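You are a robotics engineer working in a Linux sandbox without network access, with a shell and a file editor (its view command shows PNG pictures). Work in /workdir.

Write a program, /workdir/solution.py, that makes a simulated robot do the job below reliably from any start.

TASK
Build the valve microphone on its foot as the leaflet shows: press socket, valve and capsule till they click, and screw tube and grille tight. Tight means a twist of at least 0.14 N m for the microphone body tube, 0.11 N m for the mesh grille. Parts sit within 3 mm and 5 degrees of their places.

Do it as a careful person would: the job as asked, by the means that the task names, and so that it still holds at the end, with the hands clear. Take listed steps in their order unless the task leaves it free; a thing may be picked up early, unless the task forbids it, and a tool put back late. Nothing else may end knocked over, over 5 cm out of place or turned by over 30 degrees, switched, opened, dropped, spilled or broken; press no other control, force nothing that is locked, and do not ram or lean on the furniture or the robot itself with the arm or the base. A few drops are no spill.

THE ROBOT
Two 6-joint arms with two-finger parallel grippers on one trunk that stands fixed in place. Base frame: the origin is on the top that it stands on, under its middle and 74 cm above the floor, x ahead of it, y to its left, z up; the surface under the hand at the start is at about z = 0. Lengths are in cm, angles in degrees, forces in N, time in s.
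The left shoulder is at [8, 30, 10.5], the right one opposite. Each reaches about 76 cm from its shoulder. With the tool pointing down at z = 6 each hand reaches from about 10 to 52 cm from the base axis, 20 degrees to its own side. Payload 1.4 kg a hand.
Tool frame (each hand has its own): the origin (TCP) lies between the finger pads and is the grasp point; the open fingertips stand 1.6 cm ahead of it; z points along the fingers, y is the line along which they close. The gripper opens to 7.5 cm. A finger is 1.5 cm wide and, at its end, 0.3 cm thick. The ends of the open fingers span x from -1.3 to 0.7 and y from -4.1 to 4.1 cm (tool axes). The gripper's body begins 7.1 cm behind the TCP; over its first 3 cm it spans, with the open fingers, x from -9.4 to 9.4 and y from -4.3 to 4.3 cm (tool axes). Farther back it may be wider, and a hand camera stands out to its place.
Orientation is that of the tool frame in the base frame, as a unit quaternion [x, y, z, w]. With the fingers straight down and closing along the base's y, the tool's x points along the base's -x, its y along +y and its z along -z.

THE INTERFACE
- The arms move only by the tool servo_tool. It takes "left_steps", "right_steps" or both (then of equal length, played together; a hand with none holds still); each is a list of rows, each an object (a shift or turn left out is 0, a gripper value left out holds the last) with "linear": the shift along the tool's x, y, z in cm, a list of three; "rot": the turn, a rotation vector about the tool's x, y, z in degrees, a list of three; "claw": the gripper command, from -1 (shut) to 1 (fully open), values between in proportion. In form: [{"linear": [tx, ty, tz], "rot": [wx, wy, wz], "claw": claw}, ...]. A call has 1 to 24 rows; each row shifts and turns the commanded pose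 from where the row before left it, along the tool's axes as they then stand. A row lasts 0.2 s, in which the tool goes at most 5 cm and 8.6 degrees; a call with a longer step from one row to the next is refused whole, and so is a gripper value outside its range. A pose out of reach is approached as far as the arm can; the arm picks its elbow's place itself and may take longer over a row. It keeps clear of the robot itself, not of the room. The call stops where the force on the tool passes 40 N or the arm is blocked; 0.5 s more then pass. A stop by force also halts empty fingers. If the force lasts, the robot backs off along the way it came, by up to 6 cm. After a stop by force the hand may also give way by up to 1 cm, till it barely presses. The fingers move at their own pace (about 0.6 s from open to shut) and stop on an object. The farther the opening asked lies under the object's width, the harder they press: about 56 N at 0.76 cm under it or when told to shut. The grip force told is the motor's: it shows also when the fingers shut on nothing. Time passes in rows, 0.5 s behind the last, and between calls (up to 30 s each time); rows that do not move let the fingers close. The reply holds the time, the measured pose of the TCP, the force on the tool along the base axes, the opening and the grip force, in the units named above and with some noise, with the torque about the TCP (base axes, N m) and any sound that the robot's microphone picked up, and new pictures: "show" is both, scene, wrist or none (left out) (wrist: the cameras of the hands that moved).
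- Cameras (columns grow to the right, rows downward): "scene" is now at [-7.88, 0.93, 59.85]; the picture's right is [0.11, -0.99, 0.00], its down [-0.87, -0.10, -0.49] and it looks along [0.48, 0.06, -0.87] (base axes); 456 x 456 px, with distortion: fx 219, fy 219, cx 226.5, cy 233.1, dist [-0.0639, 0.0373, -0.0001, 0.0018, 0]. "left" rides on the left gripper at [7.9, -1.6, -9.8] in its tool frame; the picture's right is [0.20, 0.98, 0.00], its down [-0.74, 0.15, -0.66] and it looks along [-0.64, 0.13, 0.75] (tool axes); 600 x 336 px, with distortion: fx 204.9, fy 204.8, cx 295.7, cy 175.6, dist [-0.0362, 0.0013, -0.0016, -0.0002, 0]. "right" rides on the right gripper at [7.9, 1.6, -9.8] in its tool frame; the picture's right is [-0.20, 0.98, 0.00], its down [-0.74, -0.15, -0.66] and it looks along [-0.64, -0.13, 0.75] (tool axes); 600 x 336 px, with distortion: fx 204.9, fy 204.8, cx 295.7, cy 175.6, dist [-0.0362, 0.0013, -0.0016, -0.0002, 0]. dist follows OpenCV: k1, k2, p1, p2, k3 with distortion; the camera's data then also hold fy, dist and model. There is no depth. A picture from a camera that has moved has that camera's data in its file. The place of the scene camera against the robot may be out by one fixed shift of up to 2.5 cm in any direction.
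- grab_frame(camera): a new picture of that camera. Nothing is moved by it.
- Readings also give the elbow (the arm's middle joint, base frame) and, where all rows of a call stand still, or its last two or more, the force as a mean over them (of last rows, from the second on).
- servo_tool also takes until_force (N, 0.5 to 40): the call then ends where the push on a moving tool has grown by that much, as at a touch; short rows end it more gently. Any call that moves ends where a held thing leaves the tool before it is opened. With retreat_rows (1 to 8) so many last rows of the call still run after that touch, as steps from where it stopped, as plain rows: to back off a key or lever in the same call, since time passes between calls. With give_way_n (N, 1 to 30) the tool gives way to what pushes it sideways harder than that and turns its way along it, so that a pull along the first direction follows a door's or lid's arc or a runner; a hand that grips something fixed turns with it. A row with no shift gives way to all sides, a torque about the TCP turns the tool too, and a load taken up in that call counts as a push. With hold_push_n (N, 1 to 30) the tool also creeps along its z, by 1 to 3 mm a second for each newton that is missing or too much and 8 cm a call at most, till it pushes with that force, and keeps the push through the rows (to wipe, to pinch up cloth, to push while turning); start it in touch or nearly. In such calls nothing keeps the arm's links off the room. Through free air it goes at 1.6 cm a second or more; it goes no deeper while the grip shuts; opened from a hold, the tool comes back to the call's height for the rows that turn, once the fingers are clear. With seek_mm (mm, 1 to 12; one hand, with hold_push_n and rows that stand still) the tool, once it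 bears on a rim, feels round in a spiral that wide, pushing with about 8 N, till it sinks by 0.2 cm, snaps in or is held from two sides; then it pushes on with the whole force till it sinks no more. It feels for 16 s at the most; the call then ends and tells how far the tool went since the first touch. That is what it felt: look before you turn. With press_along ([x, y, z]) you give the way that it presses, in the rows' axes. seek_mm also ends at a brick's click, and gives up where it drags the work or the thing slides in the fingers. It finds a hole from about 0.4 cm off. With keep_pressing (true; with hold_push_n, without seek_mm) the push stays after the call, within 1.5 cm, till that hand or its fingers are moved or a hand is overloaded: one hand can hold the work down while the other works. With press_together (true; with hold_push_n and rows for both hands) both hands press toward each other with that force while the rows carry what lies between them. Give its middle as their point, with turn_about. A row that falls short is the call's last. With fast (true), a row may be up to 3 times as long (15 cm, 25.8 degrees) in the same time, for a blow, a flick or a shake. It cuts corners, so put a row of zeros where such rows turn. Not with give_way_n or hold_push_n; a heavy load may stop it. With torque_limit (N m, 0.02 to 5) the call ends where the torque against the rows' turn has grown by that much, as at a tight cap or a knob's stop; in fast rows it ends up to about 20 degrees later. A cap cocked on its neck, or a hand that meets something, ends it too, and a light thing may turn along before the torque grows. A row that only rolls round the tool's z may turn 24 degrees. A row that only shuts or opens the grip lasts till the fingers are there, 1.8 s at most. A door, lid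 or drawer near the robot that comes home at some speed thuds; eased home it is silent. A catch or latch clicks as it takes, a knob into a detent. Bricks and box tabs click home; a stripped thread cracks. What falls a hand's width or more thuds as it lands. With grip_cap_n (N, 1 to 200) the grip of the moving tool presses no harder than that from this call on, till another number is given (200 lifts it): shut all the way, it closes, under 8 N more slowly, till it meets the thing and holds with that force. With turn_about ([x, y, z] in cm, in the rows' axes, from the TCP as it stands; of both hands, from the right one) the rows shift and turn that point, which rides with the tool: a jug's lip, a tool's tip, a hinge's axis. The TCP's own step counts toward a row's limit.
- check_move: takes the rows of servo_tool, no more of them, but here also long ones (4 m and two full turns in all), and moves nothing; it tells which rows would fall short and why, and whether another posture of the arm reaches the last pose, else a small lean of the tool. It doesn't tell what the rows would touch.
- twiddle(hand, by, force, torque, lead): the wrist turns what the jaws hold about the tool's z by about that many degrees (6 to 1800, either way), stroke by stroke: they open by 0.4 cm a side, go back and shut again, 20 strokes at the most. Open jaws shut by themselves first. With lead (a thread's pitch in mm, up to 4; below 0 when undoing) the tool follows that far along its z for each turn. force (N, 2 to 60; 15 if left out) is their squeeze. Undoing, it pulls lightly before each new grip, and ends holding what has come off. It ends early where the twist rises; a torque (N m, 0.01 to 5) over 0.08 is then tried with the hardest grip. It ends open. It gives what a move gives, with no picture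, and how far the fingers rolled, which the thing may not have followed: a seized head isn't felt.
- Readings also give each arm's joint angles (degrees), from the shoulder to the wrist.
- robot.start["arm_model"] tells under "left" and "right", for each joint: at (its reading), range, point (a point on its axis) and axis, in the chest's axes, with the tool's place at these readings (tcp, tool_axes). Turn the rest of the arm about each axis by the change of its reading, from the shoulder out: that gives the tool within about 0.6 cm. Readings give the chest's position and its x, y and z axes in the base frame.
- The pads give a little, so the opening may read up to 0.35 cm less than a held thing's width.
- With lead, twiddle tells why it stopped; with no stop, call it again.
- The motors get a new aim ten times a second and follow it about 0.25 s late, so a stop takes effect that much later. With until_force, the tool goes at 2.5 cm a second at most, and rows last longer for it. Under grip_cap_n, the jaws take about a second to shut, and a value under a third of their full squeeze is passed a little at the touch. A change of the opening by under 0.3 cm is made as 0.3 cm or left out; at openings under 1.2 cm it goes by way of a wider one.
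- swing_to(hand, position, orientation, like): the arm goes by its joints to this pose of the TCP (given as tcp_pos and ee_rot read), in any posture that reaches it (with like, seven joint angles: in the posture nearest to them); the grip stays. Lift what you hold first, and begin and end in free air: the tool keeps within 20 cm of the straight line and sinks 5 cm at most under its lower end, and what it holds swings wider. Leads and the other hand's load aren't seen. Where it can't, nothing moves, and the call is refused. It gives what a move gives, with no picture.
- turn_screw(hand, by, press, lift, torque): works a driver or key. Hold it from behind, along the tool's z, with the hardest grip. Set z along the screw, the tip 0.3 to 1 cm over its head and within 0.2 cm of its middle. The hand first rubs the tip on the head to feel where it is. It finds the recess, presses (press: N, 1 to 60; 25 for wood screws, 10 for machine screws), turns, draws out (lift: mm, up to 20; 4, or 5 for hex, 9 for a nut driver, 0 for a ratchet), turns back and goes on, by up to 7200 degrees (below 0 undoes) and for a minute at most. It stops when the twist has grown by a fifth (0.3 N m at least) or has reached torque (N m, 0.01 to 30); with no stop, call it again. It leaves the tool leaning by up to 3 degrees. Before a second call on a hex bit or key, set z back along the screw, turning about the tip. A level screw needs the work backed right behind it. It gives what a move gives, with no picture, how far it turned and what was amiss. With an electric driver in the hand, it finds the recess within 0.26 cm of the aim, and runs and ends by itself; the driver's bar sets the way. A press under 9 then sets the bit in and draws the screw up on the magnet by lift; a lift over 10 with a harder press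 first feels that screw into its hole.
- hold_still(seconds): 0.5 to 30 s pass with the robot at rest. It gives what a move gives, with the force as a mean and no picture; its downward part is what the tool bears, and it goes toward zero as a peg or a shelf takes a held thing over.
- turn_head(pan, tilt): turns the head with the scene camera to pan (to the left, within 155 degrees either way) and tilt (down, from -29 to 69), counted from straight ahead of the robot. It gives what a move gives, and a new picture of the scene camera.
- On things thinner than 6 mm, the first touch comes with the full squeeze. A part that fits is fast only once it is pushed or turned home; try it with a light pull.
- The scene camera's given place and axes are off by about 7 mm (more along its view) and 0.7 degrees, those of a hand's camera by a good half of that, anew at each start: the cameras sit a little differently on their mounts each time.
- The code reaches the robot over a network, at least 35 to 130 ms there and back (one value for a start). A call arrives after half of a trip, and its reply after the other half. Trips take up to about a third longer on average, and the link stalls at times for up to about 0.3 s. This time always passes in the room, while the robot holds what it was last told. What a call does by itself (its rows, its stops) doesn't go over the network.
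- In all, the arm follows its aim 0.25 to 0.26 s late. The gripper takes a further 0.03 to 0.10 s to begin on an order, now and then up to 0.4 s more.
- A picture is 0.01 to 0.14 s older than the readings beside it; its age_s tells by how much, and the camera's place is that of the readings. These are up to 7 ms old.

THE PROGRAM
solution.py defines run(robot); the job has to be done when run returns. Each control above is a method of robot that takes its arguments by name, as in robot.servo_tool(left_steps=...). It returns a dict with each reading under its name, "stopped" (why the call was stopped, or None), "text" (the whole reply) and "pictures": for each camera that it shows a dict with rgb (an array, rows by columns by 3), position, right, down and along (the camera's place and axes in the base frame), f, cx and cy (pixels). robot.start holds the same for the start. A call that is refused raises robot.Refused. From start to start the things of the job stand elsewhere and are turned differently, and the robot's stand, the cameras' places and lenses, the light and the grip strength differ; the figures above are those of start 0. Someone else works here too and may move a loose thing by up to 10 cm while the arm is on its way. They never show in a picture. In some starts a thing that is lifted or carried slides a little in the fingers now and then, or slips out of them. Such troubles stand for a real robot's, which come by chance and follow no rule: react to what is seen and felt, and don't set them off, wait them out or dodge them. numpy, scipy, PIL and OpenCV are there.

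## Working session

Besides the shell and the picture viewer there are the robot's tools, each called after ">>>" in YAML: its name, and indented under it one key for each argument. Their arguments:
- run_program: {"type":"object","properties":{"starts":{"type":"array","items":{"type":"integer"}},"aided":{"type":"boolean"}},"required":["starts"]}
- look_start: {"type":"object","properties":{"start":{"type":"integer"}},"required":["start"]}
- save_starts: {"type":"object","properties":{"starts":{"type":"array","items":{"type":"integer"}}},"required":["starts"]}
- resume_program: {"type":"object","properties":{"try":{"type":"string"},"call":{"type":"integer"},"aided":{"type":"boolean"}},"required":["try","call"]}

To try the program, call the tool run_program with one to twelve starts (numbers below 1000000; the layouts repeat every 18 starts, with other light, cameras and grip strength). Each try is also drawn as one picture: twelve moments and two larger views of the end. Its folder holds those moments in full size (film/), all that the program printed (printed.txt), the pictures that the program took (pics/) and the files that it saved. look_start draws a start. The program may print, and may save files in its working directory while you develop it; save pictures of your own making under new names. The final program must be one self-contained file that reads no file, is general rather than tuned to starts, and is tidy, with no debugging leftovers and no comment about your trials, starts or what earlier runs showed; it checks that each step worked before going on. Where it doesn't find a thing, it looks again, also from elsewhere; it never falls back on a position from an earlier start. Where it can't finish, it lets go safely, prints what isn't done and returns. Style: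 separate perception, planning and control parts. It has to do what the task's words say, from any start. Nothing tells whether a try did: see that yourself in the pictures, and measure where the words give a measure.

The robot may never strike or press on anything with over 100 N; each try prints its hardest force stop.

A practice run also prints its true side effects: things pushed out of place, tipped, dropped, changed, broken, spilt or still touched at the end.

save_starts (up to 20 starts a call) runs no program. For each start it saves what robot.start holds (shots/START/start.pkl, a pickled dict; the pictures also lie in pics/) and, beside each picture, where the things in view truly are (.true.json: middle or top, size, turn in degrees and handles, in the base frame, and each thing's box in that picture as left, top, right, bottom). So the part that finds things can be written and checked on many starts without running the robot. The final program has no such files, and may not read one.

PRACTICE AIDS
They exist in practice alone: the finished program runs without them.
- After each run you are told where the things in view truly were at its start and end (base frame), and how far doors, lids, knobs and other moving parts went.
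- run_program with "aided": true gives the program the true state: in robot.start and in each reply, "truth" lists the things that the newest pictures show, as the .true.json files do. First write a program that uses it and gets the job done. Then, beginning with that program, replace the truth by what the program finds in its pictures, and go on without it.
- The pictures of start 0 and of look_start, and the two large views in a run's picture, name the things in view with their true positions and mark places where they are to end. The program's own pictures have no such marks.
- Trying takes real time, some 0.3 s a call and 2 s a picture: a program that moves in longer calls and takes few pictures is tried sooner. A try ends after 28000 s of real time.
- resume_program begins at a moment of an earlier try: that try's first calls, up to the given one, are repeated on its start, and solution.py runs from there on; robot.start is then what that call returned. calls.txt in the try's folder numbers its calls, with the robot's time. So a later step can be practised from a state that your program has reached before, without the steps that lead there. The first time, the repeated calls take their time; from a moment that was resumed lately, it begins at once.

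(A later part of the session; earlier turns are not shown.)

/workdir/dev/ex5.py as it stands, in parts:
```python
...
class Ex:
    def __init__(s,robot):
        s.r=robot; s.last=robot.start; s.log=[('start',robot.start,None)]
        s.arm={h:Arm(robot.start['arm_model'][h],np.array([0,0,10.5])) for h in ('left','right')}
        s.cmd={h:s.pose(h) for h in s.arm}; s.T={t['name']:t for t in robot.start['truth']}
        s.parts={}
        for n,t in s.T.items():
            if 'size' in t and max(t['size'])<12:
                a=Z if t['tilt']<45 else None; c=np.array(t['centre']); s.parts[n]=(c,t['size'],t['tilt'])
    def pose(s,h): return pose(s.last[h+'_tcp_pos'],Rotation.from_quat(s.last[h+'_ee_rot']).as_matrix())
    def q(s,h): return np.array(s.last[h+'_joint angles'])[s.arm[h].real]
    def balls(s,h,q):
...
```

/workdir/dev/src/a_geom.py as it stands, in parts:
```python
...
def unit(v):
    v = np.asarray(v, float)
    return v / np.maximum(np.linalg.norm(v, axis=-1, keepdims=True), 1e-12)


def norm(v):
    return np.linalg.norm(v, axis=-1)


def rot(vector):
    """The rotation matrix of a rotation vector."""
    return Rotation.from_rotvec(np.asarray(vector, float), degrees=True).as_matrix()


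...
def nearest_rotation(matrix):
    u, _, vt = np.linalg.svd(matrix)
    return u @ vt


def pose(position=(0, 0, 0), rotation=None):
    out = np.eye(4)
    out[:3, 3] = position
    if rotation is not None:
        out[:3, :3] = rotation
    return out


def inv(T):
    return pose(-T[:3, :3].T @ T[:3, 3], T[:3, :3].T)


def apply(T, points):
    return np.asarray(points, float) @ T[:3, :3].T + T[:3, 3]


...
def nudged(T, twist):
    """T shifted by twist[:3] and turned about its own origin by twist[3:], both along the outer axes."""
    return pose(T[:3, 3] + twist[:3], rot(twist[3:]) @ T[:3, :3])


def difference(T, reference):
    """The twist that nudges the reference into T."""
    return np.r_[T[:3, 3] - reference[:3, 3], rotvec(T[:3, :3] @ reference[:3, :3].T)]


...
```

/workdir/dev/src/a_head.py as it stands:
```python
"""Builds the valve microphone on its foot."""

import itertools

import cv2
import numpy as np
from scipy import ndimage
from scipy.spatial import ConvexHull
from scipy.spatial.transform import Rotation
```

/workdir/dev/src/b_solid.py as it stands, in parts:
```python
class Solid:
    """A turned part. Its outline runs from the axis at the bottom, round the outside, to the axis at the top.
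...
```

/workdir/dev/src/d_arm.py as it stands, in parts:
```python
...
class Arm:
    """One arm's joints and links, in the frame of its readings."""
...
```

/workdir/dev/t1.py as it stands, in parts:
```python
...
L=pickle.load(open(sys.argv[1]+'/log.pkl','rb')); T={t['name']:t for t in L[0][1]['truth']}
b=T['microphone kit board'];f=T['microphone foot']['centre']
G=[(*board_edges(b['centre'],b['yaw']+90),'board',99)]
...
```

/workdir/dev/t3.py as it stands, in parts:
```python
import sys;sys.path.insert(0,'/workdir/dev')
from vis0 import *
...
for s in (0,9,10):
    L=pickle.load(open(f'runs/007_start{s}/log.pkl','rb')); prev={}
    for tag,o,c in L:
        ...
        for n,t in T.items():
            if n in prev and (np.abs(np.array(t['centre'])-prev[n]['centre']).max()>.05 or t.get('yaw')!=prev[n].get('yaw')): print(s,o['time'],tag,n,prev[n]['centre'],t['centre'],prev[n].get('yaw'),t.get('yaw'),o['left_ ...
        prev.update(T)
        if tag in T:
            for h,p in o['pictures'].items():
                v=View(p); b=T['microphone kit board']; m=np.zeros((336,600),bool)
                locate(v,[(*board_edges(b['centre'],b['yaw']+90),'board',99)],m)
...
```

View /workdir/pics/m.png

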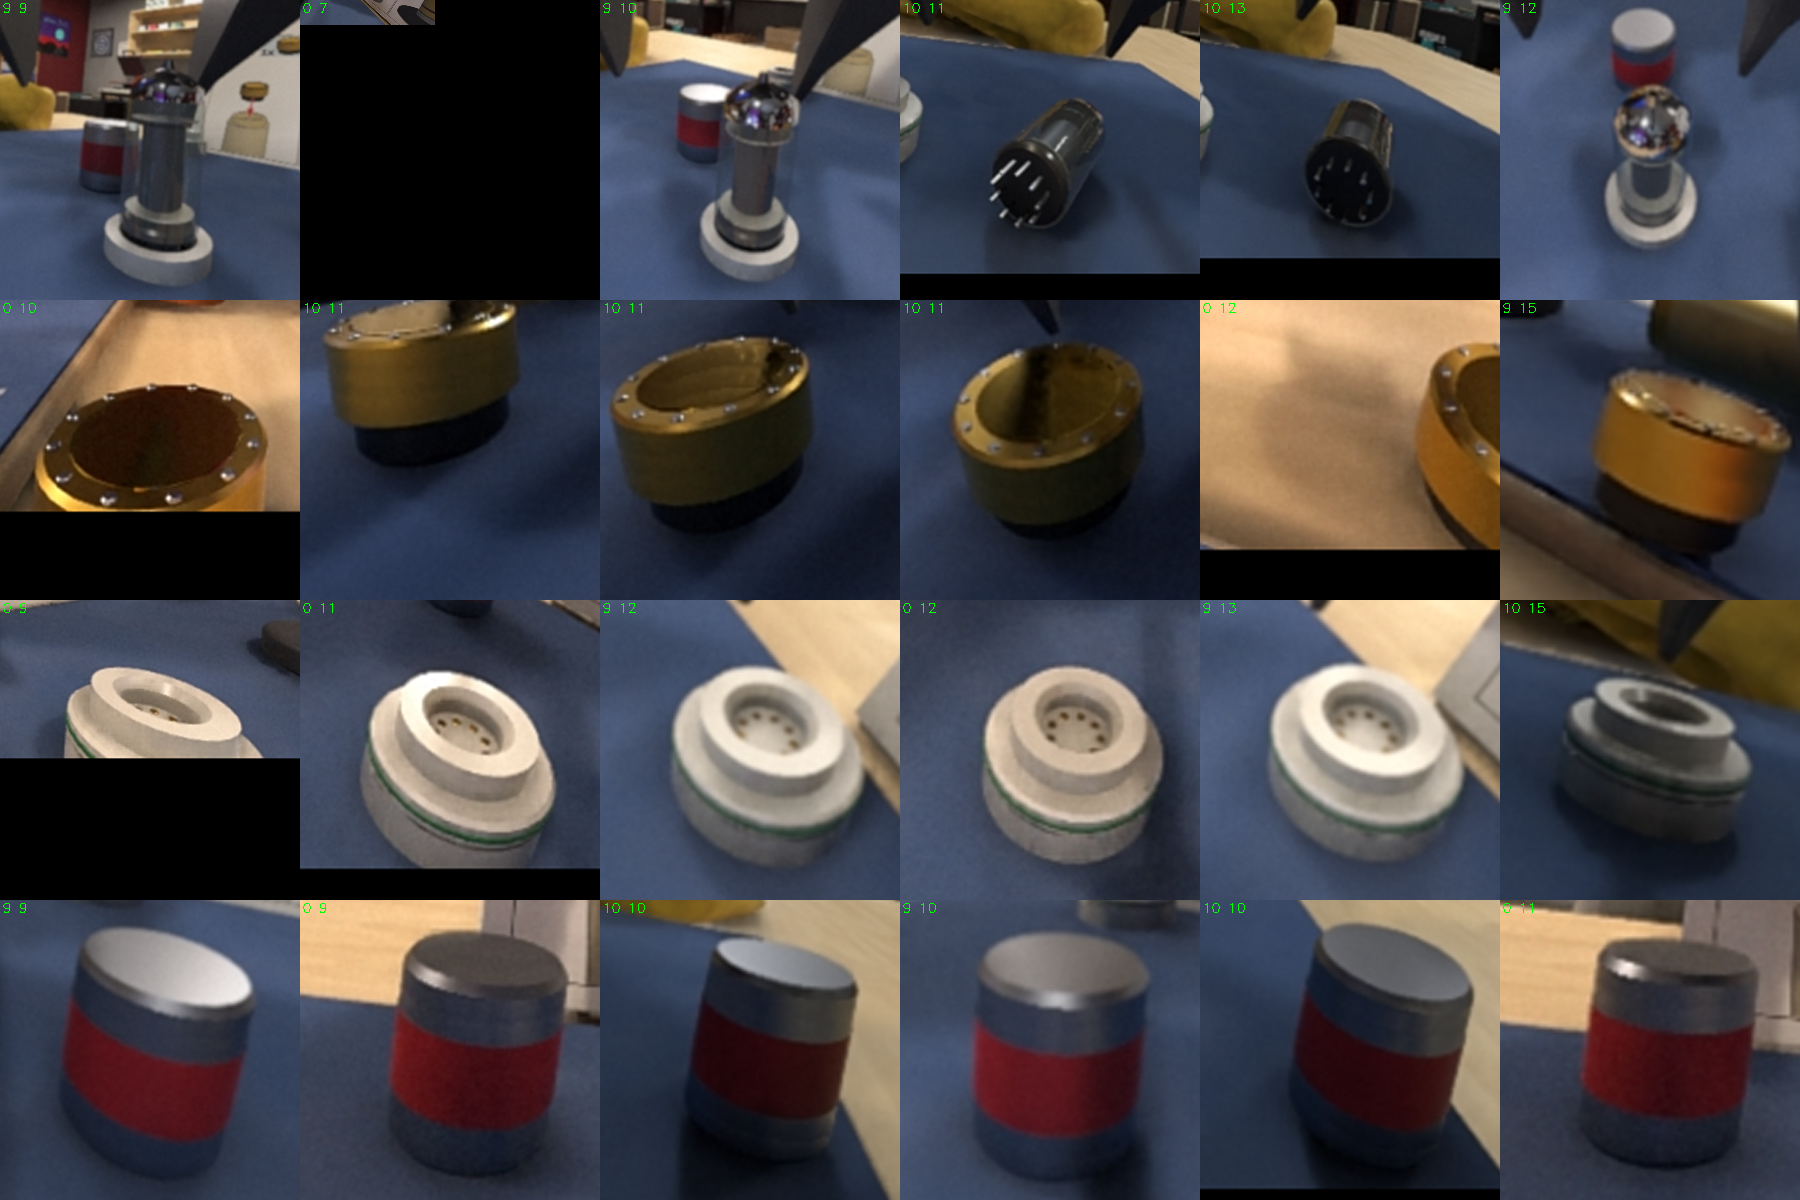

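View /workdir/pics/m2.png

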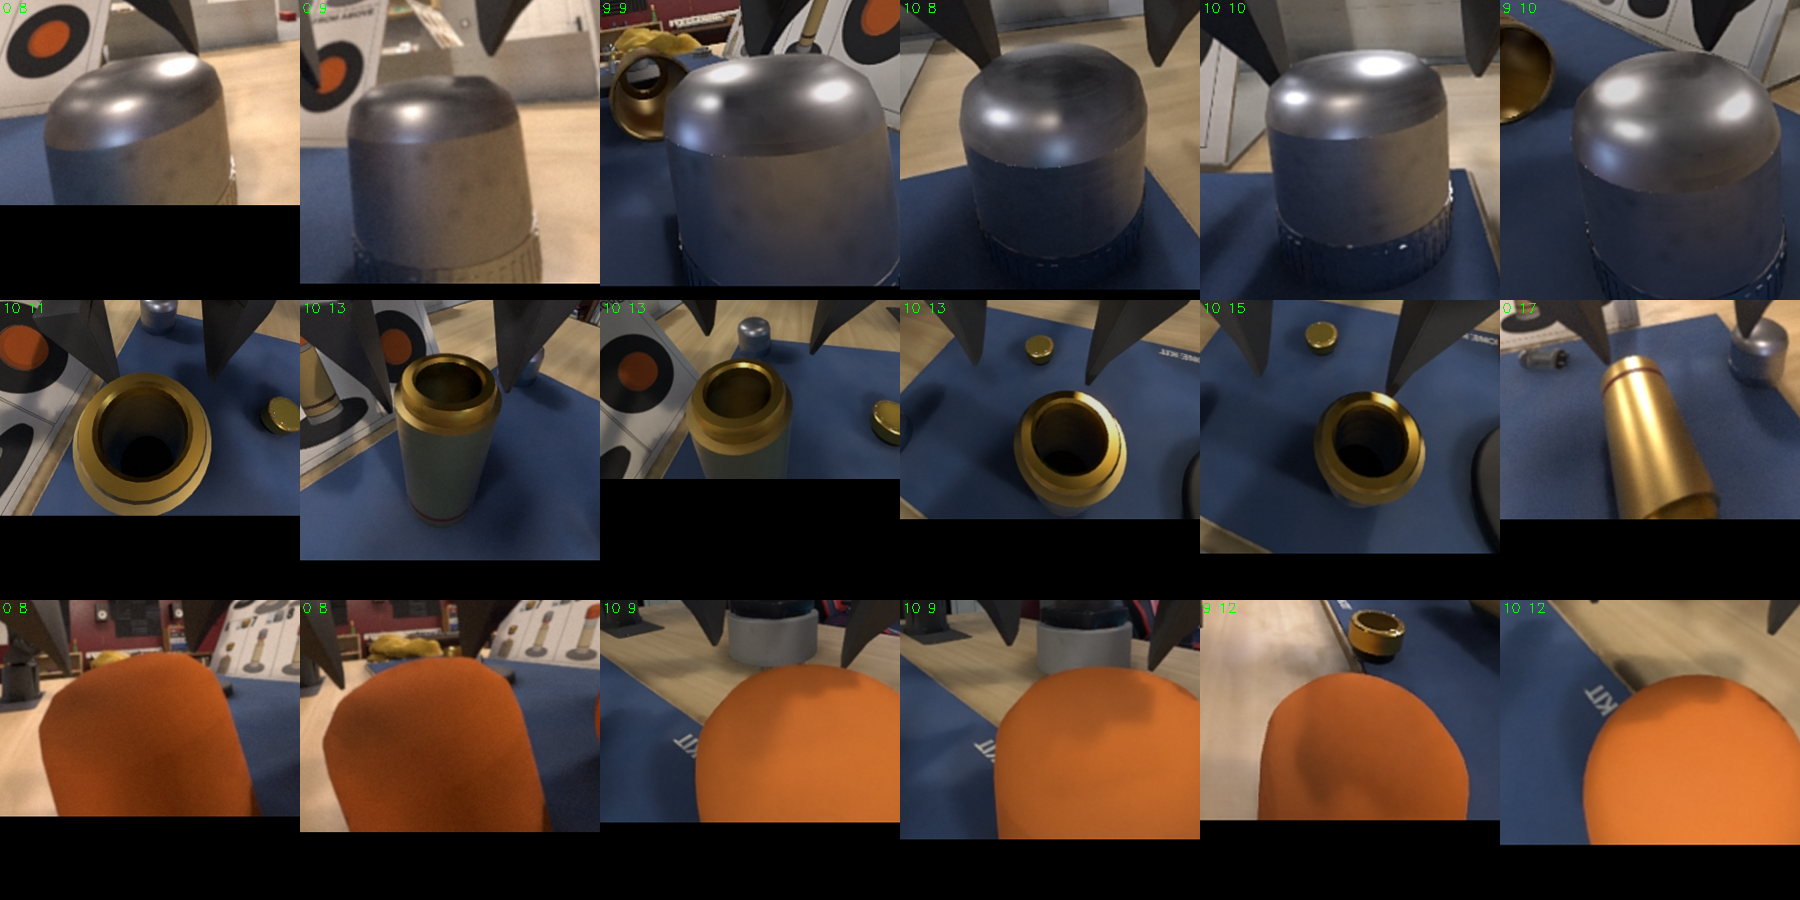

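```bash
cd /workdir
cat > dev/src/c_view.py <<'EOF'
# ======================================================================================================
# Perception: fitting known shapes to the edges in pictures
# ======================================================================================================

FIXED = np.zeros((6, 0))


class Guess:
    """A pose that may be off. Each column of the spread is a twist of one standard deviation."""

    def __init__(self, T, spread=FIXED):
        self.start, self.spread, self.T = T, spread, T
        self.steps = np.zeros(spread.shape[1])
        self.covariance = spread @ spread.T

    def move_to(self, steps):
        self.steps, self.T = steps, nudged(self.start, self.spread @ steps)


def root_of(covariance):
    values, vectors = np.linalg.eigh(covariance)
    return (vectors * np.sqrt(np.maximum(values, 0)))[:, values > 1e-10]


class View:
    """A picture, its lens, and where its camera was: on a mount that rides on a carrier."""

    def __init__(self, picture, carrier, mount=np.eye(4)):
        self.rgb = picture["rgb"]
        self.smooth = cv2.GaussianBlur(self.rgb.astype(np.float32), (0, 0), 0.6)
        self.size = np.array(self.rgb.shape[1::-1])
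        self.focal = np.array([picture["f"], picture.get("fy", picture["f"])], float)
        self.centre = np.array([picture["cx"], picture["cy"]], float)
        self.distortion = np.array(picture.get("dist", np.zeros(5)), float)
        self.carrier, self.mount = carrier, mount
        self.blind = np.zeros(self.rgb.shape[:2], bool)

    @property
    def T(self):
        return self.carrier.T @ self.mount

    @property
    def eye(self):
        return self.T[:3, 3]

    def depth(self, points):
        T = self.T
        return (points - T[:3, 3]) @ T[:3, 2]

    def project(self, points):
        T = self.T
        local = (points - T[:3, 3]) @ T[:3, :3]
        depth = np.maximum(local[..., 2], 1e-3)
        x, y = local[..., 0] / depth, local[..., 1] / depth
        k1, k2, p1, p2, k3 = self.distortion
        square = np.minimum(x * x + y * y, 4.5)
        gain = 1 + square * (k1 + square * (k2 + square * k3))
        bent = [x * gain + 2 * p1 * x * y + p2 * (square + 2 * x * x),
                y * gain + 2 * p2 * x * y + p1 * (square + 2 * y * y)]
        return np.stack(bent, -1) * self.focal + self.centre

    def rays(self, pixels):
        matrix = np.array([[self.focal[0], 0, self.centre[0]], [0, self.focal[1], self.centre[1]], [0, 0, 1]])
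        flat = cv2.undistortPointsIter(np.asarray(pixels, float).reshape(-1, 1, 2), matrix, self.distortion,
                                       None, None, (3, 20, 1e-3)).reshape(-1, 2)
        return unit(np.column_stack([flat, np.ones(len(flat))])) @ self.T[:3, :3].T

    def on_plane(self, pixels, height):
        rays = self.rays(pixels)
        return self.eye + rays * ((height - self.eye[2]) / np.minimum(rays[:, 2:], -1e-3))

    def shows(self, points, border=3):
        pixels = self.project(points)
        inside = (self.depth(points) > 1) & (pixels > border).all(-1) & (pixels < self.size - 1 - border).all(-1)
        index = np.rint(np.where(inside[..., None], pixels, 0)).astype(int)
        return inside & ~self.blind[index[..., 1], index[..., 0]]

    def colours(self, pixels):
        grid = pixels.reshape(len(pixels), -1, 2).astype(np.float32)
        found = cv2.remap(self.smooth, grid, None, cv2.INTER_LINEAR, borderMode=cv2.BORDER_REPLICATE)
        return found.reshape(*pixels.shape[:-1], 3)


def blueness(colours):
    return (colours[..., 2] - colours[..., 0]) / (colours[..., 2] + colours[..., 0] + 10)


def any_step(before, change, after):
    """How plain a step of colour is. A mere change of shade counts less than one of hue."""
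    level = (before + after) / 2
    shade = (change * unit(level)).sum(-1)
    return np.sqrt(np.maximum((change * change).sum(-1) - 0.88 * shade ** 2, 0)) / (norm(level) + 30)


def felt_step(before, change, after):
    """How plainly the blue felt gives way to wood."""
    fits = (blueness(before) > blueness(after) + 0.15) & (blueness(before) > -0.05) & (after[..., 0] > before[..., 0])
    return fits * (change[..., 0] - change[..., 2]) / (norm(before + after) / 2 + 30) / 2


class EdgeSearch:
    """The steps of colour found across the edges of one item in one view, up to some pixels to either side."""

    def __init__(self, view, item, points, tangents, weights, reach):
        self.view, self.item, self.points = view, item, points
        self.pixels = view.project(points)
        forward = unit(view.project(points + 0.02 * tangents) - self.pixels)
        self.normals = forward[:, ::-1] * [-1, 1]
        offsets = np.arange(-reach - 3, reach + 3.1, 0.5)
        lines = self.pixels[:, None] + offsets[:, None] * self.normals[:, None]
        colours = sum(view.colours(lines + k * forward[:, None]) for k in (-1, 0, 1)) / 3
        plain = item.step(colours[:, :-12], colours[:, 7:-5] - colours[:, 5:-7], colours[:, 12:])
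        left, middle, right = plain[:, :-2], plain[:, 1:-1], plain[:, 2:]
        peaks = np.where((middle >= left) & (middle > right), middle, 0)
        places = offsets[7:-7] + 0.25 * (left - right) / np.minimum(left - 2 * middle + right, -1e-9)
        best = np.argsort(-peaks, axis=1)[:, :6]
        self.offsets = np.take_along_axis(places, best, 1).clip(-reach, reach)
        excess = np.maximum(np.take_along_axis(peaks, best, 1) - 0.006, 0)
        self.strengths = excess / (excess + 0.025)
        self.weights = weights
        self.slopes = np.stack([((view.project(points + 1e-3 * e) - self.pixels) * self.normals).sum(1) * 1e3
                                for e in np.eye(3)], 1)

    def jacobian(self, guess):
        twist = np.hstack([self.slopes, np.radians(np.cross(self.points - guess.T[:3, 3], self.slopes))])
        return twist @ guess.spread

    def matches(self, predicted, blur):
        """For edges expected at these offsets: the offsets of the steps that suit them, and how well they do."""
        suit = self.strengths * np.exp(-0.5 * ((self.offsets - predicted[:, None]) / blur) ** 2)
        total = suit.sum(1)
        return (suit * self.offsets).sum(1) / (total + 1e-9), np.minimum(total, 1)


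class Item:
    """A solid at a guessed pose."""

    step = staticmethod(any_step)

    def __init__(self, solid, guess):
        self.solid, self.guess = solid, guess

    @property
    def middle(self):
        return apply(self.guess.T, Z * self.solid.length / 2)

    def edges(self, view):
        T = self.guess.T
        spacing = max(norm(self.middle - view.eye), 6) * 3 / view.focal[0]
        points, tangents, normals, weights = self.solid.edges(apply(inv(T), view.eye), spacing)
        return apply(T, points), tangents @ T[:3, :3].T, weights

    def hides(self, points, eye):
        back = inv(self.guess.T)
        return self.solid.hides(apply(back, points), apply(back, eye))


def search_edges(view, item, blockers, reach):
    points, tangents, weights = item.edges(view)
    seen = view.shows(points)
    for blocker in blockers:
        if blocker is not item and seen.any():
            seen[seen] = ~blocker.hides(points[seen], view.eye)
    return EdgeSearch(view, item, points[seen], tangents[seen], weights[seen], reach) if seen.sum() > 3 else None


def adjust(sightings, reaches):
    """Moves the guessed poses of views and items till the items' edges lie on steps of colour.

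    A sighting is a view, an item and the things that may hide it. Returns each item's support: the mean suit of its
    edges, and how much edge there was to judge by.
    """
    guesses = list({id(g): g for view, item, _ in sightings for g in (view.carrier, item.guess)}.values())
    ends = np.cumsum([0] + [len(g.steps) for g in guesses])
    slots = {id(g): slice(a, b) for g, a, b in zip(guesses, ends, ends[1:])}
    support = {item: np.zeros(2) for _, item, _ in sightings}
    for reach in reaches:
        searches = [s for s in (search_edges(*sighting, reach) for sighting in sightings) if s]
        jacobians = []
        for search in searches:
            J = np.zeros((len(search.points), ends[-1]))
            J[:, slots[id(search.item.guess)]] += search.jacobian(search.item.guess)
            J[:, slots[id(search.view.carrier)]] -= search.jacobian(search.view.carrier)
            jacobians.append(J)
        steps, change = np.concatenate([g.steps for g in guesses]), np.zeros(ends[-1])
        for blur in np.geomspace(reach / 2.2, max(reach / 5, 0.6), 5):
            stiffness, pull = np.eye(ends[-1]), -steps
            for search, J in zip(searches, jacobians):
                target, suit = search.matches(J @ change, blur)
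                weighted = J.T * (search.weights * suit / (suit + 0.25) / (0.3 + blur * blur / 2))
                stiffness, pull = stiffness + weighted @ J, pull + weighted @ target
            change = np.linalg.solve(stiffness, pull)
        doubt = np.linalg.inv(stiffness)
        for guess in guesses:
            slot = slots[id(guess)]
            guess.move_to((steps + change)[slot])
            guess.covariance = guess.spread @ doubt[slot, slot] @ guess.spread.T
    for search, J in zip(searches, jacobians):
        support[search.item] += [search.weights @ search.matches(J @ change, 0.7)[1], search.weights.sum()]
    return {item: (total / max(amount, 1), amount) for item, (total, amount) in support.items()}


class Felt:
    """The outline of the kit board's blue top."""

    step = staticmethod(felt_step)

    def __init__(self, guess):
        self.guess = guess
        corners = np.array([[-1, -1, 0], [-1, 1, 0], [1, 1, 0], [1, -1, 0], [-1, -1, 0]]) * FELT_HALF + Z * BOARD_TOP
        sides = [(a, b, int(norm(b - a) / 0.4)) for a, b in zip(corners, corners[1:])]
        self.points = np.vstack([a + (b - a) * (np.arange(n)[:, None] + 0.5) / n for a, b, n in sides])
        self.tangents = np.vstack([np.tile(unit(b - a), (n, 1)) for a, b, n in sides])

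    def edges(self, view):
        points, tangents = apply(self.guess.T, self.points), self.tangents @ self.guess.T[:3, :3].T
        lengths = norm(view.project(points + 0.4 * tangents) - view.project(points))
        return points, tangents, np.minimum(lengths / 3, 1.5)

EOF
cat > dev/lib.py <<'EOF'
import pickle,glob,sys,json,time,os
D='/workdir/dev/src/'
for f in sorted(glob.glob(D+'*.py')):
    if os.path.basename(f)<os.environ.get('UPTO','z'): exec(compile(open(f).read(),f,'exec'))
np.set_printoptions(precision=2,suppress=True,linewidth=200)
def grid(ims,cols):
    H=max(i.shape[0] for i in ims);W=max(i.shape[1] for i in ims); M=np.zeros(((len(ims)+cols-1)//cols*H,cols*W,3),np.uint8)
    for k,i in enumerate(ims): M[k//cols*H:k//cols*H+i.shape[0],k%cols*W:k%cols*W+i.shape[1]]=i
    return M
def crop(v,c,r,pts=(),n=300,label='',gamma=.75):
    u=v.project(np.array(c,float)); r=r*v.focal[0]/max(v.depth(np.array(c,float)),3); k=n/2/r; M=np.array([[k,0,n/2-k*u[0]],[0,k,n/2-k*u[1]]])
    im=cv2.warpAffine((255*(v.rgb[...,::-1]/255.)**gamma).astype(np.uint8),M,(n,n),flags=cv2.INTER_CUBIC)
    for P,col in zip(pts,[(0,255,0),(0,0,255),(255,255,0),(255,0,255)]*5):
        for w in v.project(P)@M[:,:2].T+M[:,2]:
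            if np.abs(w).max()<1e4: cv2.circle(im,(int(round(w[0])),int(round(w[1]))),1,col,-1)
    im=im[::-1,::-1].copy() if v.size[0]==600 else im
    cv2.putText(im,label,(2,12),0,.42,(0,255,255),1); return im
def cam_pose(p): return pose(p['position'],nearest_rotation(np.column_stack([p['right'],p['down'],p['along']])))
def read_pose(o,h): return pose(o[h+'_tcp_pos'],Rotation.from_quat(o[h+'_ee_rot']).as_matrix())
NAMES={'microphone foot':'foot','output transformer':'transformer','valve socket':'socket','glass valve':'valve','microphone body tube':'tube','microphone capsule':'capsule','mesh grille':'grille','foam pop shield':'foam'}
EOF
cat > dev/ba.py <<'EOF'
import sys;sys.path.insert(0,'/workdir/dev')
import lib
from lib import *
lib.BOARD_TOP=1.1; lib.FELT_HALF=np.array([12.3,32.8,0])
PAR=dict(fx=12.3,fy=32.8,
 f_h=.5,f_r2=5.5,f_h2=.8,f_n=2.35,f_nz=1.2,f_cz=2.7,f_cr=2.42,f_cz2=3.1,f_t=2.05,f_tz=3.95,f_t2=1.95,f_i=1.38,f_iz=3.1,
 t_r=1.3,t_a=.8,t_b=2.0,t_c=2.68,t_r2=1.18,
 s_r=1.72,s_a=.85,s_b=1.02,s_c=1.2,s_r2=1.2,s_d=1.3,s_i=.75,s_iz=1.35,
 c_r=1.35,c_a=.8,c_b=2.08,c_r2=1.55,c_i=1.25,
 u_i=2.1,u_a=1.3,u_b=1.7,u_c=9.0,u_n=2.0,u_d=9.3,u_e=10.2,u_n2=1.9,u_j=1.4,u_r=2.33,
 g_a=1.0,g_r=2.25,g_b=3.3,g_r1=2.05,g_z1=4.0,g_r2=1.3,g_z2=4.55,
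 o_b=4.2,o_r1=2.6,o_z1=4.9,o_r2=1.6,o_z2=5.35,o_r=2.9,
 r_o=1.5,r_i=1.1,r_x=-5.,r_y=13.,
 v_p=.62,v_a=.5,v_b=.75,v_c=1.3,v_k=.62,v_d=3.9,v_e=4.15,v_r1=.85,v_z1=4.65,v_r2=.3,v_z2=4.95,v_m=.95)
if os.path.exists('dev/par.json'): PAR.update({k:v for k,v in json.load(open('dev/par.json')).items() if k in PAR})
def outlines(p):
    class P: pass
    P.__dict__; q=P(); q.__dict__.update(p); N=None
    return dict(
    foot=[(0,0,0,N),(5.8,0,.6,N),(5.8,q.f_h,.5,N),(q.f_r2,q.f_h2,.3,N),(q.f_n,q.f_nz,.4,N),(q.f_n,q.f_cz,.5,N),(q.f_cr,q.f_cz+.01,0,N),(q.f_cr,q.f_cz2,.5,N),(q.f_t,q.f_cz2+.01,.7,N),(q.f_t,q.f_tz,.2,N),(q.f_t2,4.1,1,N),(q.f_i,4.1,1,N),(q.f_i,q.f_iz,.7,N),(0,q.f_iz,0,N)],
    transformer=[(0,0,0,N),(q.t_r,0,.5,N),(q.t_r,q.t_a,1,N),(q.t_r,q.t_b,1,N),(q.t_r,q.t_c,.6,N),(q.t_r2,2.8,.8,N),(0,2.8,0,N)],
    socket=[(0,0,0,N),(q.s_r,0,1,N),(q.s_r,q.s_a,.4,N),(q.s_r,q.s_b,.4,N),(q.s_r,q.s_c,.6,N),(q.s_r2,q.s_d,.4,N),(q.s_r2,1.8,1,N),(q.s_i,1.8,1,N),(q.s_i,q.s_iz,.4,N),(0,q.s_iz,0,N)],
    capsule=[(0,0,0,N),(q.c_r,0,1,N),(q.c_r,q.c_a,0,N),(1.65,q.c_a,1,N),(1.65,q.c_b,.7,N),(q.c_r2,2.2,.5,N),(q.c_i,2.2,1,N),(0,2.2,0,N)],
    tube=[(q.u_j,9.3,0,N),(q.u_i,9,0,N),(q.u_i,0,.7,N),(q.u_r,0,1,N),(q.u_r,q.u_a,1,N),(q.u_r,q.u_b,1,N),(q.u_r,q.u_c,1,N),(q.u_n,q.u_d,.6,N),(q.u_n,q.u_e,.5,N),(q.u_n2,10.3,.7,N),(q.u_j,10.3,1,N),(q.u_j,9.3,0,N)],
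    grille=[(0,0,0,N),(2.35,0,.5,N),(2.35,q.g_a,.5,N),(q.g_r,q.g_a+.02,0,N),(q.g_r,q.g_b,.6,N),(q.g_r1,q.g_z1,0,N),(q.g_r2,q.g_z2,0,N),(0,4.7,0,N)],
    foam=[(0,0,0,N),(q.o_r,0,1,N),(q.o_r,q.o_b,0,N),(q.o_r1,q.o_z1,0,N),(q.o_r2,q.o_z2,0,N),(0,5.5,0,N)],
    ring=[(q.r_i,0,.5,N),(q.r_o,0,.8,N),(q.r_o,.5,1,N),(q.r_i,.5,1,N),(q.r_i,0,0,N)],
    valve=[(0,q.v_a,0,N),(1.05,q.v_a,1,N),(1.05,q.v_b,.7,N),(q.v_m,q.v_c,.7,N),(q.v_k,q.v_c+.01,.5,N),(q.v_k,q.v_d,0,N),(q.v_m,q.v_d+.01,.7,N),(1.0,q.v_e,.5,N),(q.v_r1,q.v_z1,0,N),(q.v_r2,q.v_z2,0,N),(0,5.2,0,N)])
def solids(p): return {k:Solid(*o) for k,o in outlines(p).items()}
def load(run):
    L=pickle.load(open(run+'/log.pkl','rb')); T0={t['name']:t for t in L[0][1]['truth']}; V=[]
    for tag,o,c in L:
        T=dict(T0); T.update({t['name']:t for t in o.get('truth',[])}); T0=T
        for h,p in o.get('pictures',{}).items():
            if h=='scene': continue
            R=read_pose(o,h); v=View(p,Guess(R,np.diag([1,1,1,4,4,4.])),inv(R)@cam_pose(p)); v.h=h;v.o=o;v.truth=T;v.tag=tag; V.append(v)
    for h in ('left','right'):
        m=np.stack([v.rgb for v in V if v.h==h]).astype(np.float32); dark=np.percentile(m.max(-1),75,axis=0)<115; dark[:122]=0;dark[:,:85]=0;dark[:,490:]=0
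        poly=np.array([[(231,120),(243,130),(213,280),(327,270),(334,150),(355,140),(432,235),(465,300),(465,336),(125,336),(85,238)]]) if h=='left' else np.array([[(238,140),(252,160),(258,280),(350,280),(342,120),(360,120),(478,232),(440,336),(130,336),(135,270)]])
        mask=cv2.dilate(cv2.fillPoly(np.zeros((336,600),np.uint8),poly,1),np.ones((15,15)))>0
        for v in V:
            if v.h==h: v.blind=mask
    return V,L
def err_fit(V,arms):
    """joint offsets + constant tool twist"""
    for h in arms:
        W=[v for v in V if v.h==h]; H=np.diag(1/np.r_[[2.5]*6,[.4]*3,[.5]*3]**2); b=np.zeros(12)
        for v in W:
            q=np.array(v.o[h+'_joint angles'])[arms[h].real]; T,J=arms[h].jacobians(q); R=T[0,:3,:3]; v.A=np.hstack([J[0],np.kron(np.eye(2),R)]); v.read=read_pose(v.o,h)
            v.e=difference(v.carrier.T,v.read)
        w=np.ones(len(W))
        for it in range(6):
            Hh=H.copy();b=np.zeros(12)
            for v,wi in zip(W,w):
                v.Wi=np.linalg.inv(v.carrier.covariance+np.diag([.2,.2,.2,.5,.5,.5])**2); Hh+=wi*v.A.T@v.Wi@v.A;b+=wi*v.A.T@v.Wi@v.e
            x=np.linalg.solve(Hh,b); w=np.array([1/(1+(v.e-v.A@x)@v.Wi@(v.e-v.A@x)/8) for v in W])
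        for v in W: v.pred=nudged(v.read,v.A@x)
        print(h,x,'res',np.median([np.abs(v.e-v.A@x) for v in W],0)*1.48)
if __name__=='__main__':
    S=solids(PAR); runs=[]
    for run in ['runs/005_start0','runs/005_start8','runs/007_start0','runs/007_start9','runs/007_start10']:
        V,L=load(run); st=L[0][1]; arms={h:Arm(st['arm_model'][h],np.array([0,0,10.5])) for h in ('left','right')}
        b=V[0].truth['microphone kit board']; felt=Felt(Guess(pose([*b['centre'][:2],0],rot([0,0,b['yaw']+90]))))
        for v in V: adjust([(v,felt,[])],(40,25,15,8,4,2))
        err_fit(V,arms)
        foot=Item(S['foot'],Guess(pose([*V[0].truth['microphone foot']['centre'][:2],1.1])))
        for v in V:
            v.carrier=Guess(v.pred,np.diag([.3,.3,.3,.7,.7,.7])); adjust([(v,felt,[foot]),(v,foot,[])],(8,4,2))
        err_fit(V,arms); runs.append((run,V,felt,arms))
    pickle.dump(runs,open('dev/ba0.pkl','wb'))
    ims=[]
    for run,V,felt,arms in runs[2:4]:
        for v in V[3::7]:
            T=v.truth; c=np.array(T['microphone foot']['centre']); foot=Item(S['foot'],Guess(pose([*c[:2],1.1])))
            ring=Item(S['ring'],Guess(felt.guess.T@pose([PAR['r_x'],PAR['r_y'],1.1])))
            im=v.rgb[...,::-1].copy()
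            for it in (felt,foot,ring):
                P=it.edges(v)[0]
                for u in v.project(P[v.shows(P)]): im[int(round(u[1])),int(round(u[0]))]=(0,255,0)
            ims.append(im)
    cv2.imwrite('pics/m.png',grid(ims[:9],3))
EOF
time python3 dev/ba.py
```

```text
Traceback (most recent call last):
  File "/workdir/dev/ba.py", line 2, in <module>
    import lib
  File "/workdir/dev/lib.py", line 4, in <module>
    if os.path.basename(f)<os.environ.get('UPTO','z'): exec(compile(open(f).read(),f,'exec'))
                                                       ~~~~^^^^^^^^^^^^^^^^^^^^^^^^^^^^^^^^^^
  File "/workdir/dev/src/a_geom.py", line 5, in <module>
    X, Y, Z = np.eye(3)
              ^^
NameError: name 'np' is not defined

real	0m0.055s
user	0m0.046s
sys	0m0.004s
```

View /workdir/pics/m.png

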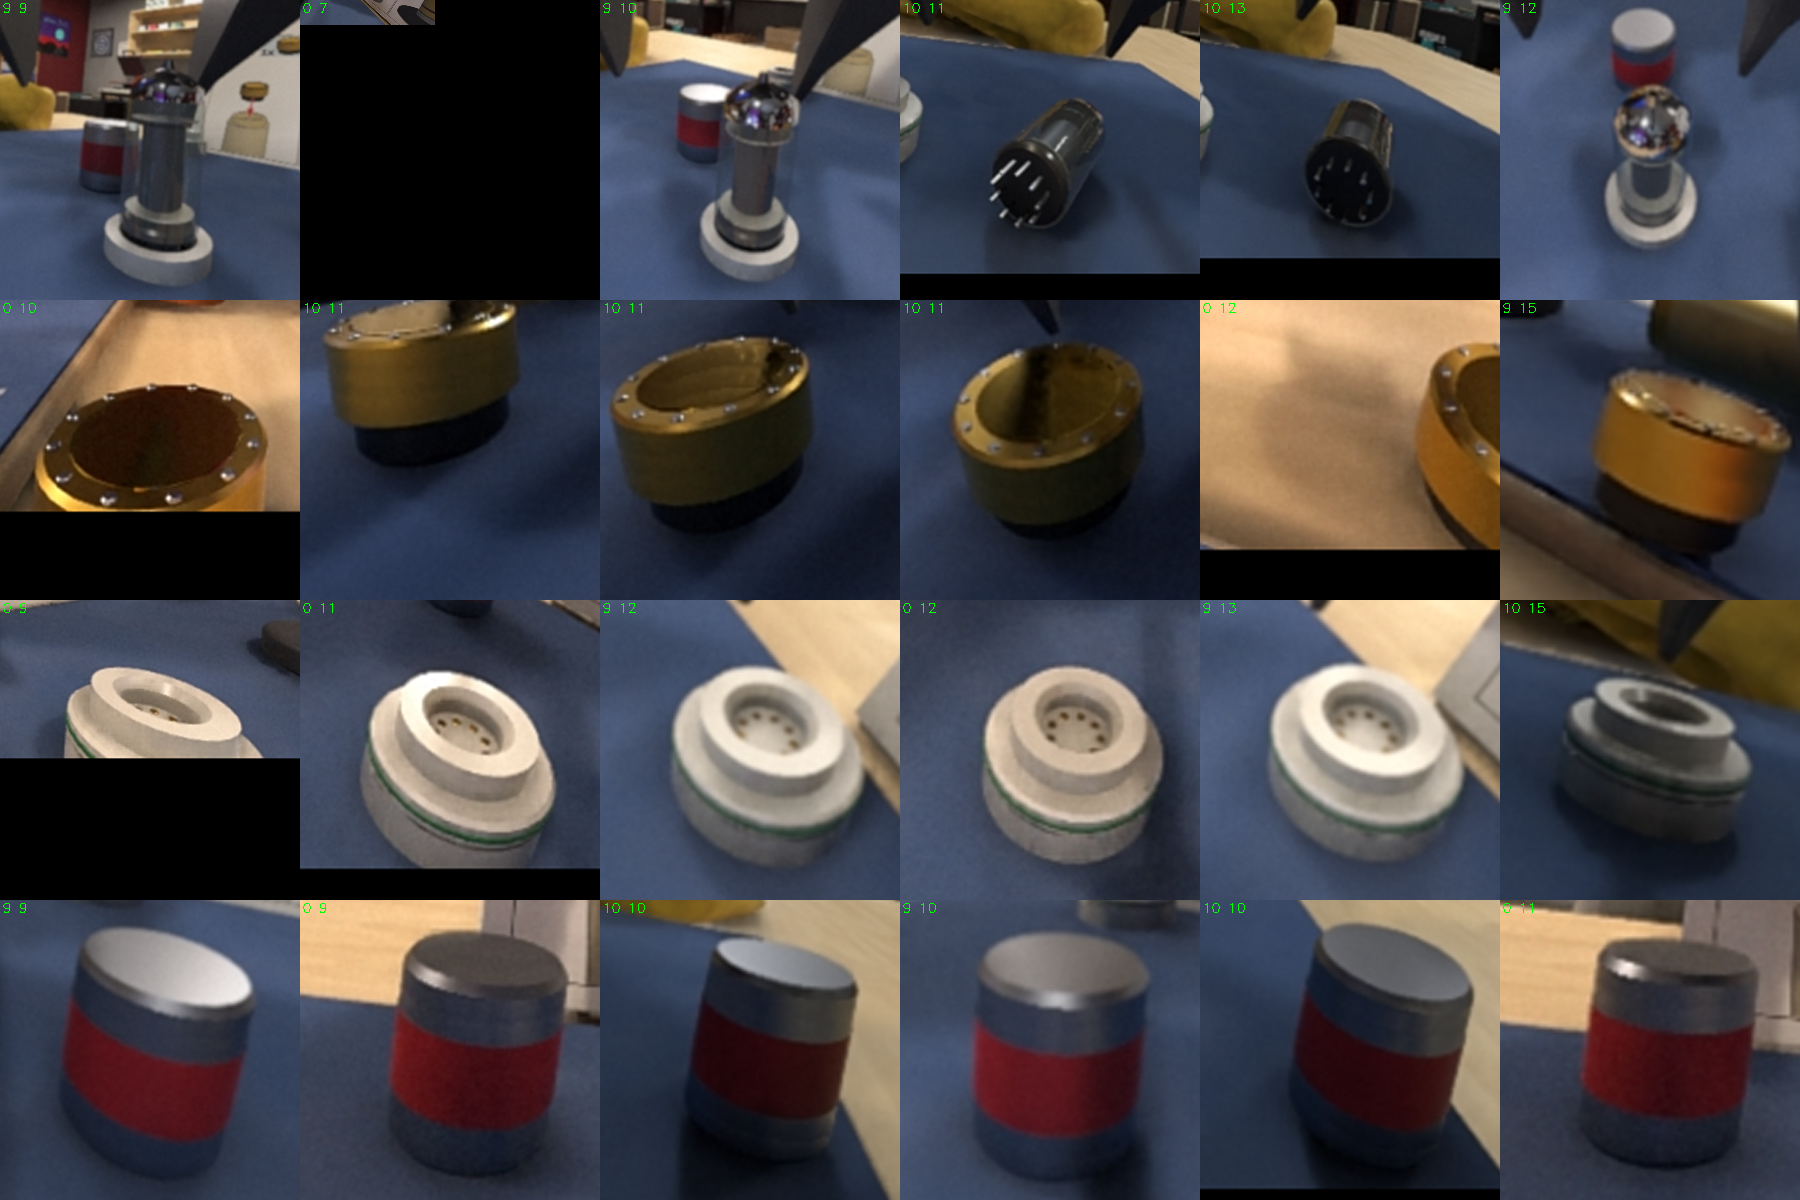

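```bash
cd /workdir && mv dev/src/a_head.py dev/src/a0_head.py && export OMP_NUM_THREADS=1 && time python3 dev/ba.py
```

```text
left [ 3.72 -4.79  0.44 -1.36  0.14 -0.5   0.26  0.08 -0.22  0.33  0.35  0.01] res [1.17 1.25 1.79 2.28 3.35 3.44]
right [ 1.55 -3.99  1.18 -5.09 -1.8  -2.53  0.67 -0.03  0.2  -0.26 -0.43 -0.1 ] res [1.09 1.99 1.83 5.92 2.66 2.89]
left [ 3.57 -4.9   0.03 -0.75  0.42  0.36  0.17  0.38  0.06  0.57  0.17 -0.06] res [0.23 0.19 0.37 1.37 0.68 1.84]
right [ 1.49 -4.12  1.68 -5.71 -1.97 -2.7   0.72  0.08  0.12 -0.   -0.27 -0.12] res [0.15 0.24 0.24 0.66 0.34 0.28]
left [ 0.22 -2.41 -0.95  1.54  1.6  -1.58  0.29 -0.33 -0.28  0.1  -0.2   0.1 ] res [1.27 1.31 1.39 4.55 3.26 1.06]
right [ 3.43 -4.88  0.31 -2.02  3.2   2.11  0.74  0.42  0.04  0.6   0.12  0.03] res [1.68 0.81 3.32 4.24 4.31 8.27]
left [ 0.65 -2.13 -0.76  1.51  1.31 -1.38  0.53  0.03 -0.42 -0.09  0.    0.05] res [0.26 0.35 0.4  0.61 0.57 0.49]
right [ 3.35 -5.37  0.59 -2.02  2.86  2.15  0.64  0.38  0.31  0.6   0.66  0.04] res [0.19 0.24 0.28 0.55 0.64 0.54]
left [-0.04  0.55 -1.92 -0.77 -0.78  0.64 -0.42 -0.12 -0.13 -0.46 -0.72 -0.01] res [1.17 1.01 0.69 3.64 1.91 3.02]
right [-0.96 -1.13 -1.72  0.14 -0.56 -0.2  -0.31 -0.12 -0.44 -0.25 -0.07  0.01] res [0.62 0.41 1.53 3.48 3.57 2.59]
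left [ 0.1   0.46 -2.21 -0.31 -0.43  0.45 -0.3  -0.05 -0.03 -0.45 -0.82 -0.01] res [0.17 0.14 0.15 0.29 0.31 0.2 ]
right [-0.87 -1.26 -1.71  0.21 -0.36 -0.09 -0.34 -0.09 -0.34 -0.26  0.02  0.01] res [0.06 0.08 0.08 0.21 0.17 0.15]
left [-0.38 -1.54  1.19 -0.87  0.36 -3.08 -0.14  0.04 -0.07 -0.32 -0.43  0.12] res [0.5  0.79 0.58 3.21 1.53 3.59]
right [ 0.27 -2.12  0.38 -0.41 -2.15  1.8  -0.26  0.03  0.19  0.01 -0.54  0.07] res [1.   0.85 0.92 3.49 3.89 3.07]
left [-0.27 -1.31  0.48 -0.18  0.63 -3.13 -0.    0.04  0.12 -0.07 -0.46  0.12] res [0.09 0.11 0.13 0.35 0.2  0.31]
right [-0.07 -2.48  0.8  -0.41 -2.31  1.47 -0.28  0.05  0.26 -0.03 -0.25  0.05] res [0.19 0.24 0.29 0.31 0.47 0.49]
left [-0.38 -2.08  2.02 -3.93 -1.11 -1.22 -0.41 -0.2   0.31  0.61 -0.31  0.07] res [1.05 0.82 1.08 4.8  3.04 3.24]
right [-1.38  1.22 -0.44  0.33  0.68 -3.01  0.18  0.06 -0.08 -0.01  0.29 -0.13] res [0.45 1.15 1.08 2.43 1.79 1.19]
left [-0.06 -2.13  1.49 -3.46 -0.94 -1.11 -0.3  -0.12  0.49  0.47 -0.28  0.06] res [0.26 0.13 0.19 0.26 0.24 0.26]
right [-1.44  1.08  0.17 -0.28  0.89 -3.34  0.22  0.17 -0.32 -0.24  0.32 -0.15] res [0.16 0.09 0.1  0.15 0.26 0.37]
real	0m9.789s
user	0m7.623s
sys	0m1.964s
```

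```bash
cd /workdir && sed -i 's/\[\[-1, -1, 0\], \[-1, 1, 0\], \[1, 1, 0\], \[1, -1, 0\], \[-1, -1, 0\]\]/[[-1, -1, 0], [1, -1, 0], [1, 1, 0], [-1, 1, 0], [-1, -1, 0]]/' dev/src/c_view.py && export OMP_NUM_THREADS=1 && time python3 dev/ba.py
```

```text
left [ 2.16 -2.46  2.15 -3.29  1.01  0.92 -0.25  0.19 -0.19  0.12 -0.62 -0.06] res [0.22 0.31 0.2  0.35 0.53 0.41]
right [ 0.74  0.2  -0.41 -0.51  1.16 -4.06 -0.13  0.36 -0.5  -0.42 -0.64 -0.21] res [0.2  0.26 0.17 0.2  0.63 0.24]
left [ 2.68 -2.02  1.9  -3.32  1.27  1.38 -0.3   0.3  -0.22  0.23 -0.63 -0.09] res [0.25 0.29 0.17 0.4  0.66 0.45]
right [ 1.08  0.68 -0.71 -0.61  1.26 -3.78 -0.2   0.11 -0.65 -0.55 -0.64 -0.16] res [0.17 0.12 0.09 0.32 0.31 0.34]
left [ 0.45 -0.41  1.73 -1.37  1.13 -1.63  0.18  0.09  0.28 -0.06  0.26  0.06] res [0.15 0.24 0.11 0.53 0.39 0.31]
right [-1.22  0.5   0.16  1.7  -1.18 -2.7   0.27  0.21 -0.22  0.02  0.12 -0.13] res [0.2  0.5  0.2  0.33 0.26 0.52]
left [ 0.69 -0.14  1.34 -1.09  1.2  -1.46  0.17  0.2   0.36  0.06  0.15  0.03] res [0.11 0.1  0.1  0.49 0.34 0.38]
right [-1.03  0.58  0.5   1.27 -1.11 -2.58  0.27  0.04 -0.32  0.05  0.08 -0.11] res [0.08 0.11 0.12 0.19 0.16 0.27]
left [ 0.65 -3.68  3.19 -3.26  0.13 -0.49 -0.44  0.38  0.01 -0.27 -0.18 -0.03] res [0.29 0.32 0.47 0.67 1.09 0.51]
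right [ 0.54 -0.13 -0.61 -0.27  0.34 -4.14  0.05  0.14 -0.41 -0.13 -0.7  -0.18] res [0.4  0.12 0.22 0.26 0.93 0.39]
left [ 0.41 -3.87  3.38 -3.49 -0.13 -0.72 -0.38  0.33  0.07 -0.35 -0.09 -0.01] res [0.25 0.21 0.28 0.45 0.39 0.31]
right [ 0.56 -0.66 -0.13 -0.53  0.41 -4.17  0.06  0.17 -0.3  -0.07 -0.69 -0.19] res [0.08 0.08 0.12 0.32 0.47 0.31]
left [-0.22  1.44 -0.81  1.14  0.69 -2.32  0.35 -0.26 -0.16 -0.42 -0.07  0.12] res [0.2  0.28 0.3  0.37 0.31 0.36]
right [ 0.19  0.04  0.42 -0.78  0.09  0.92 -0.84 -0.16  0.04  0.24 -0.26  0.06] res [0.25 0.26 0.27 0.3  0.48 0.5 ]
left [-0.19  1.38 -0.99  1.3   0.64 -2.34  0.42 -0.24 -0.05 -0.49 -0.17  0.12] res [0.16 0.21 0.23 0.42 0.42 0.28]
right [ 0.23 -0.05  0.94 -1.25  0.2   0.81 -0.87 -0.17 -0.07  0.21 -0.26  0.05] res [0.16 0.17 0.16 0.18 0.3  0.28]
left [ 2.02 -3.81  3.67 -4.12  1.04 -2.09 -0.35  0.48 -0.76 -0.52 -0.09  0.03] res [0.28 0.64 0.5  0.71 1.   0.38]
right [-0.05  1.62 -1.12  2.12  1.4  -2.63  0.3   0.42 -0.65  0.05  0.17 -0.15] res [0.47 0.31 0.44 0.45 1.12 0.56]
left [ 1.89 -4.15  3.46 -3.78  1.06 -2.32 -0.18  0.47 -0.63 -0.49 -0.08  0.04] res [0.25 0.37 0.47 0.49 0.61 0.2 ]
right [-0.01  1.5  -1.08  2.13  1.41 -2.61  0.29  0.42 -0.61  0.07  0.18 -0.15] res [0.16 0.2  0.17 0.41 0.18 0.31]
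real	0m8.536s
user	0m7.484s
sys	0m0.931s
```

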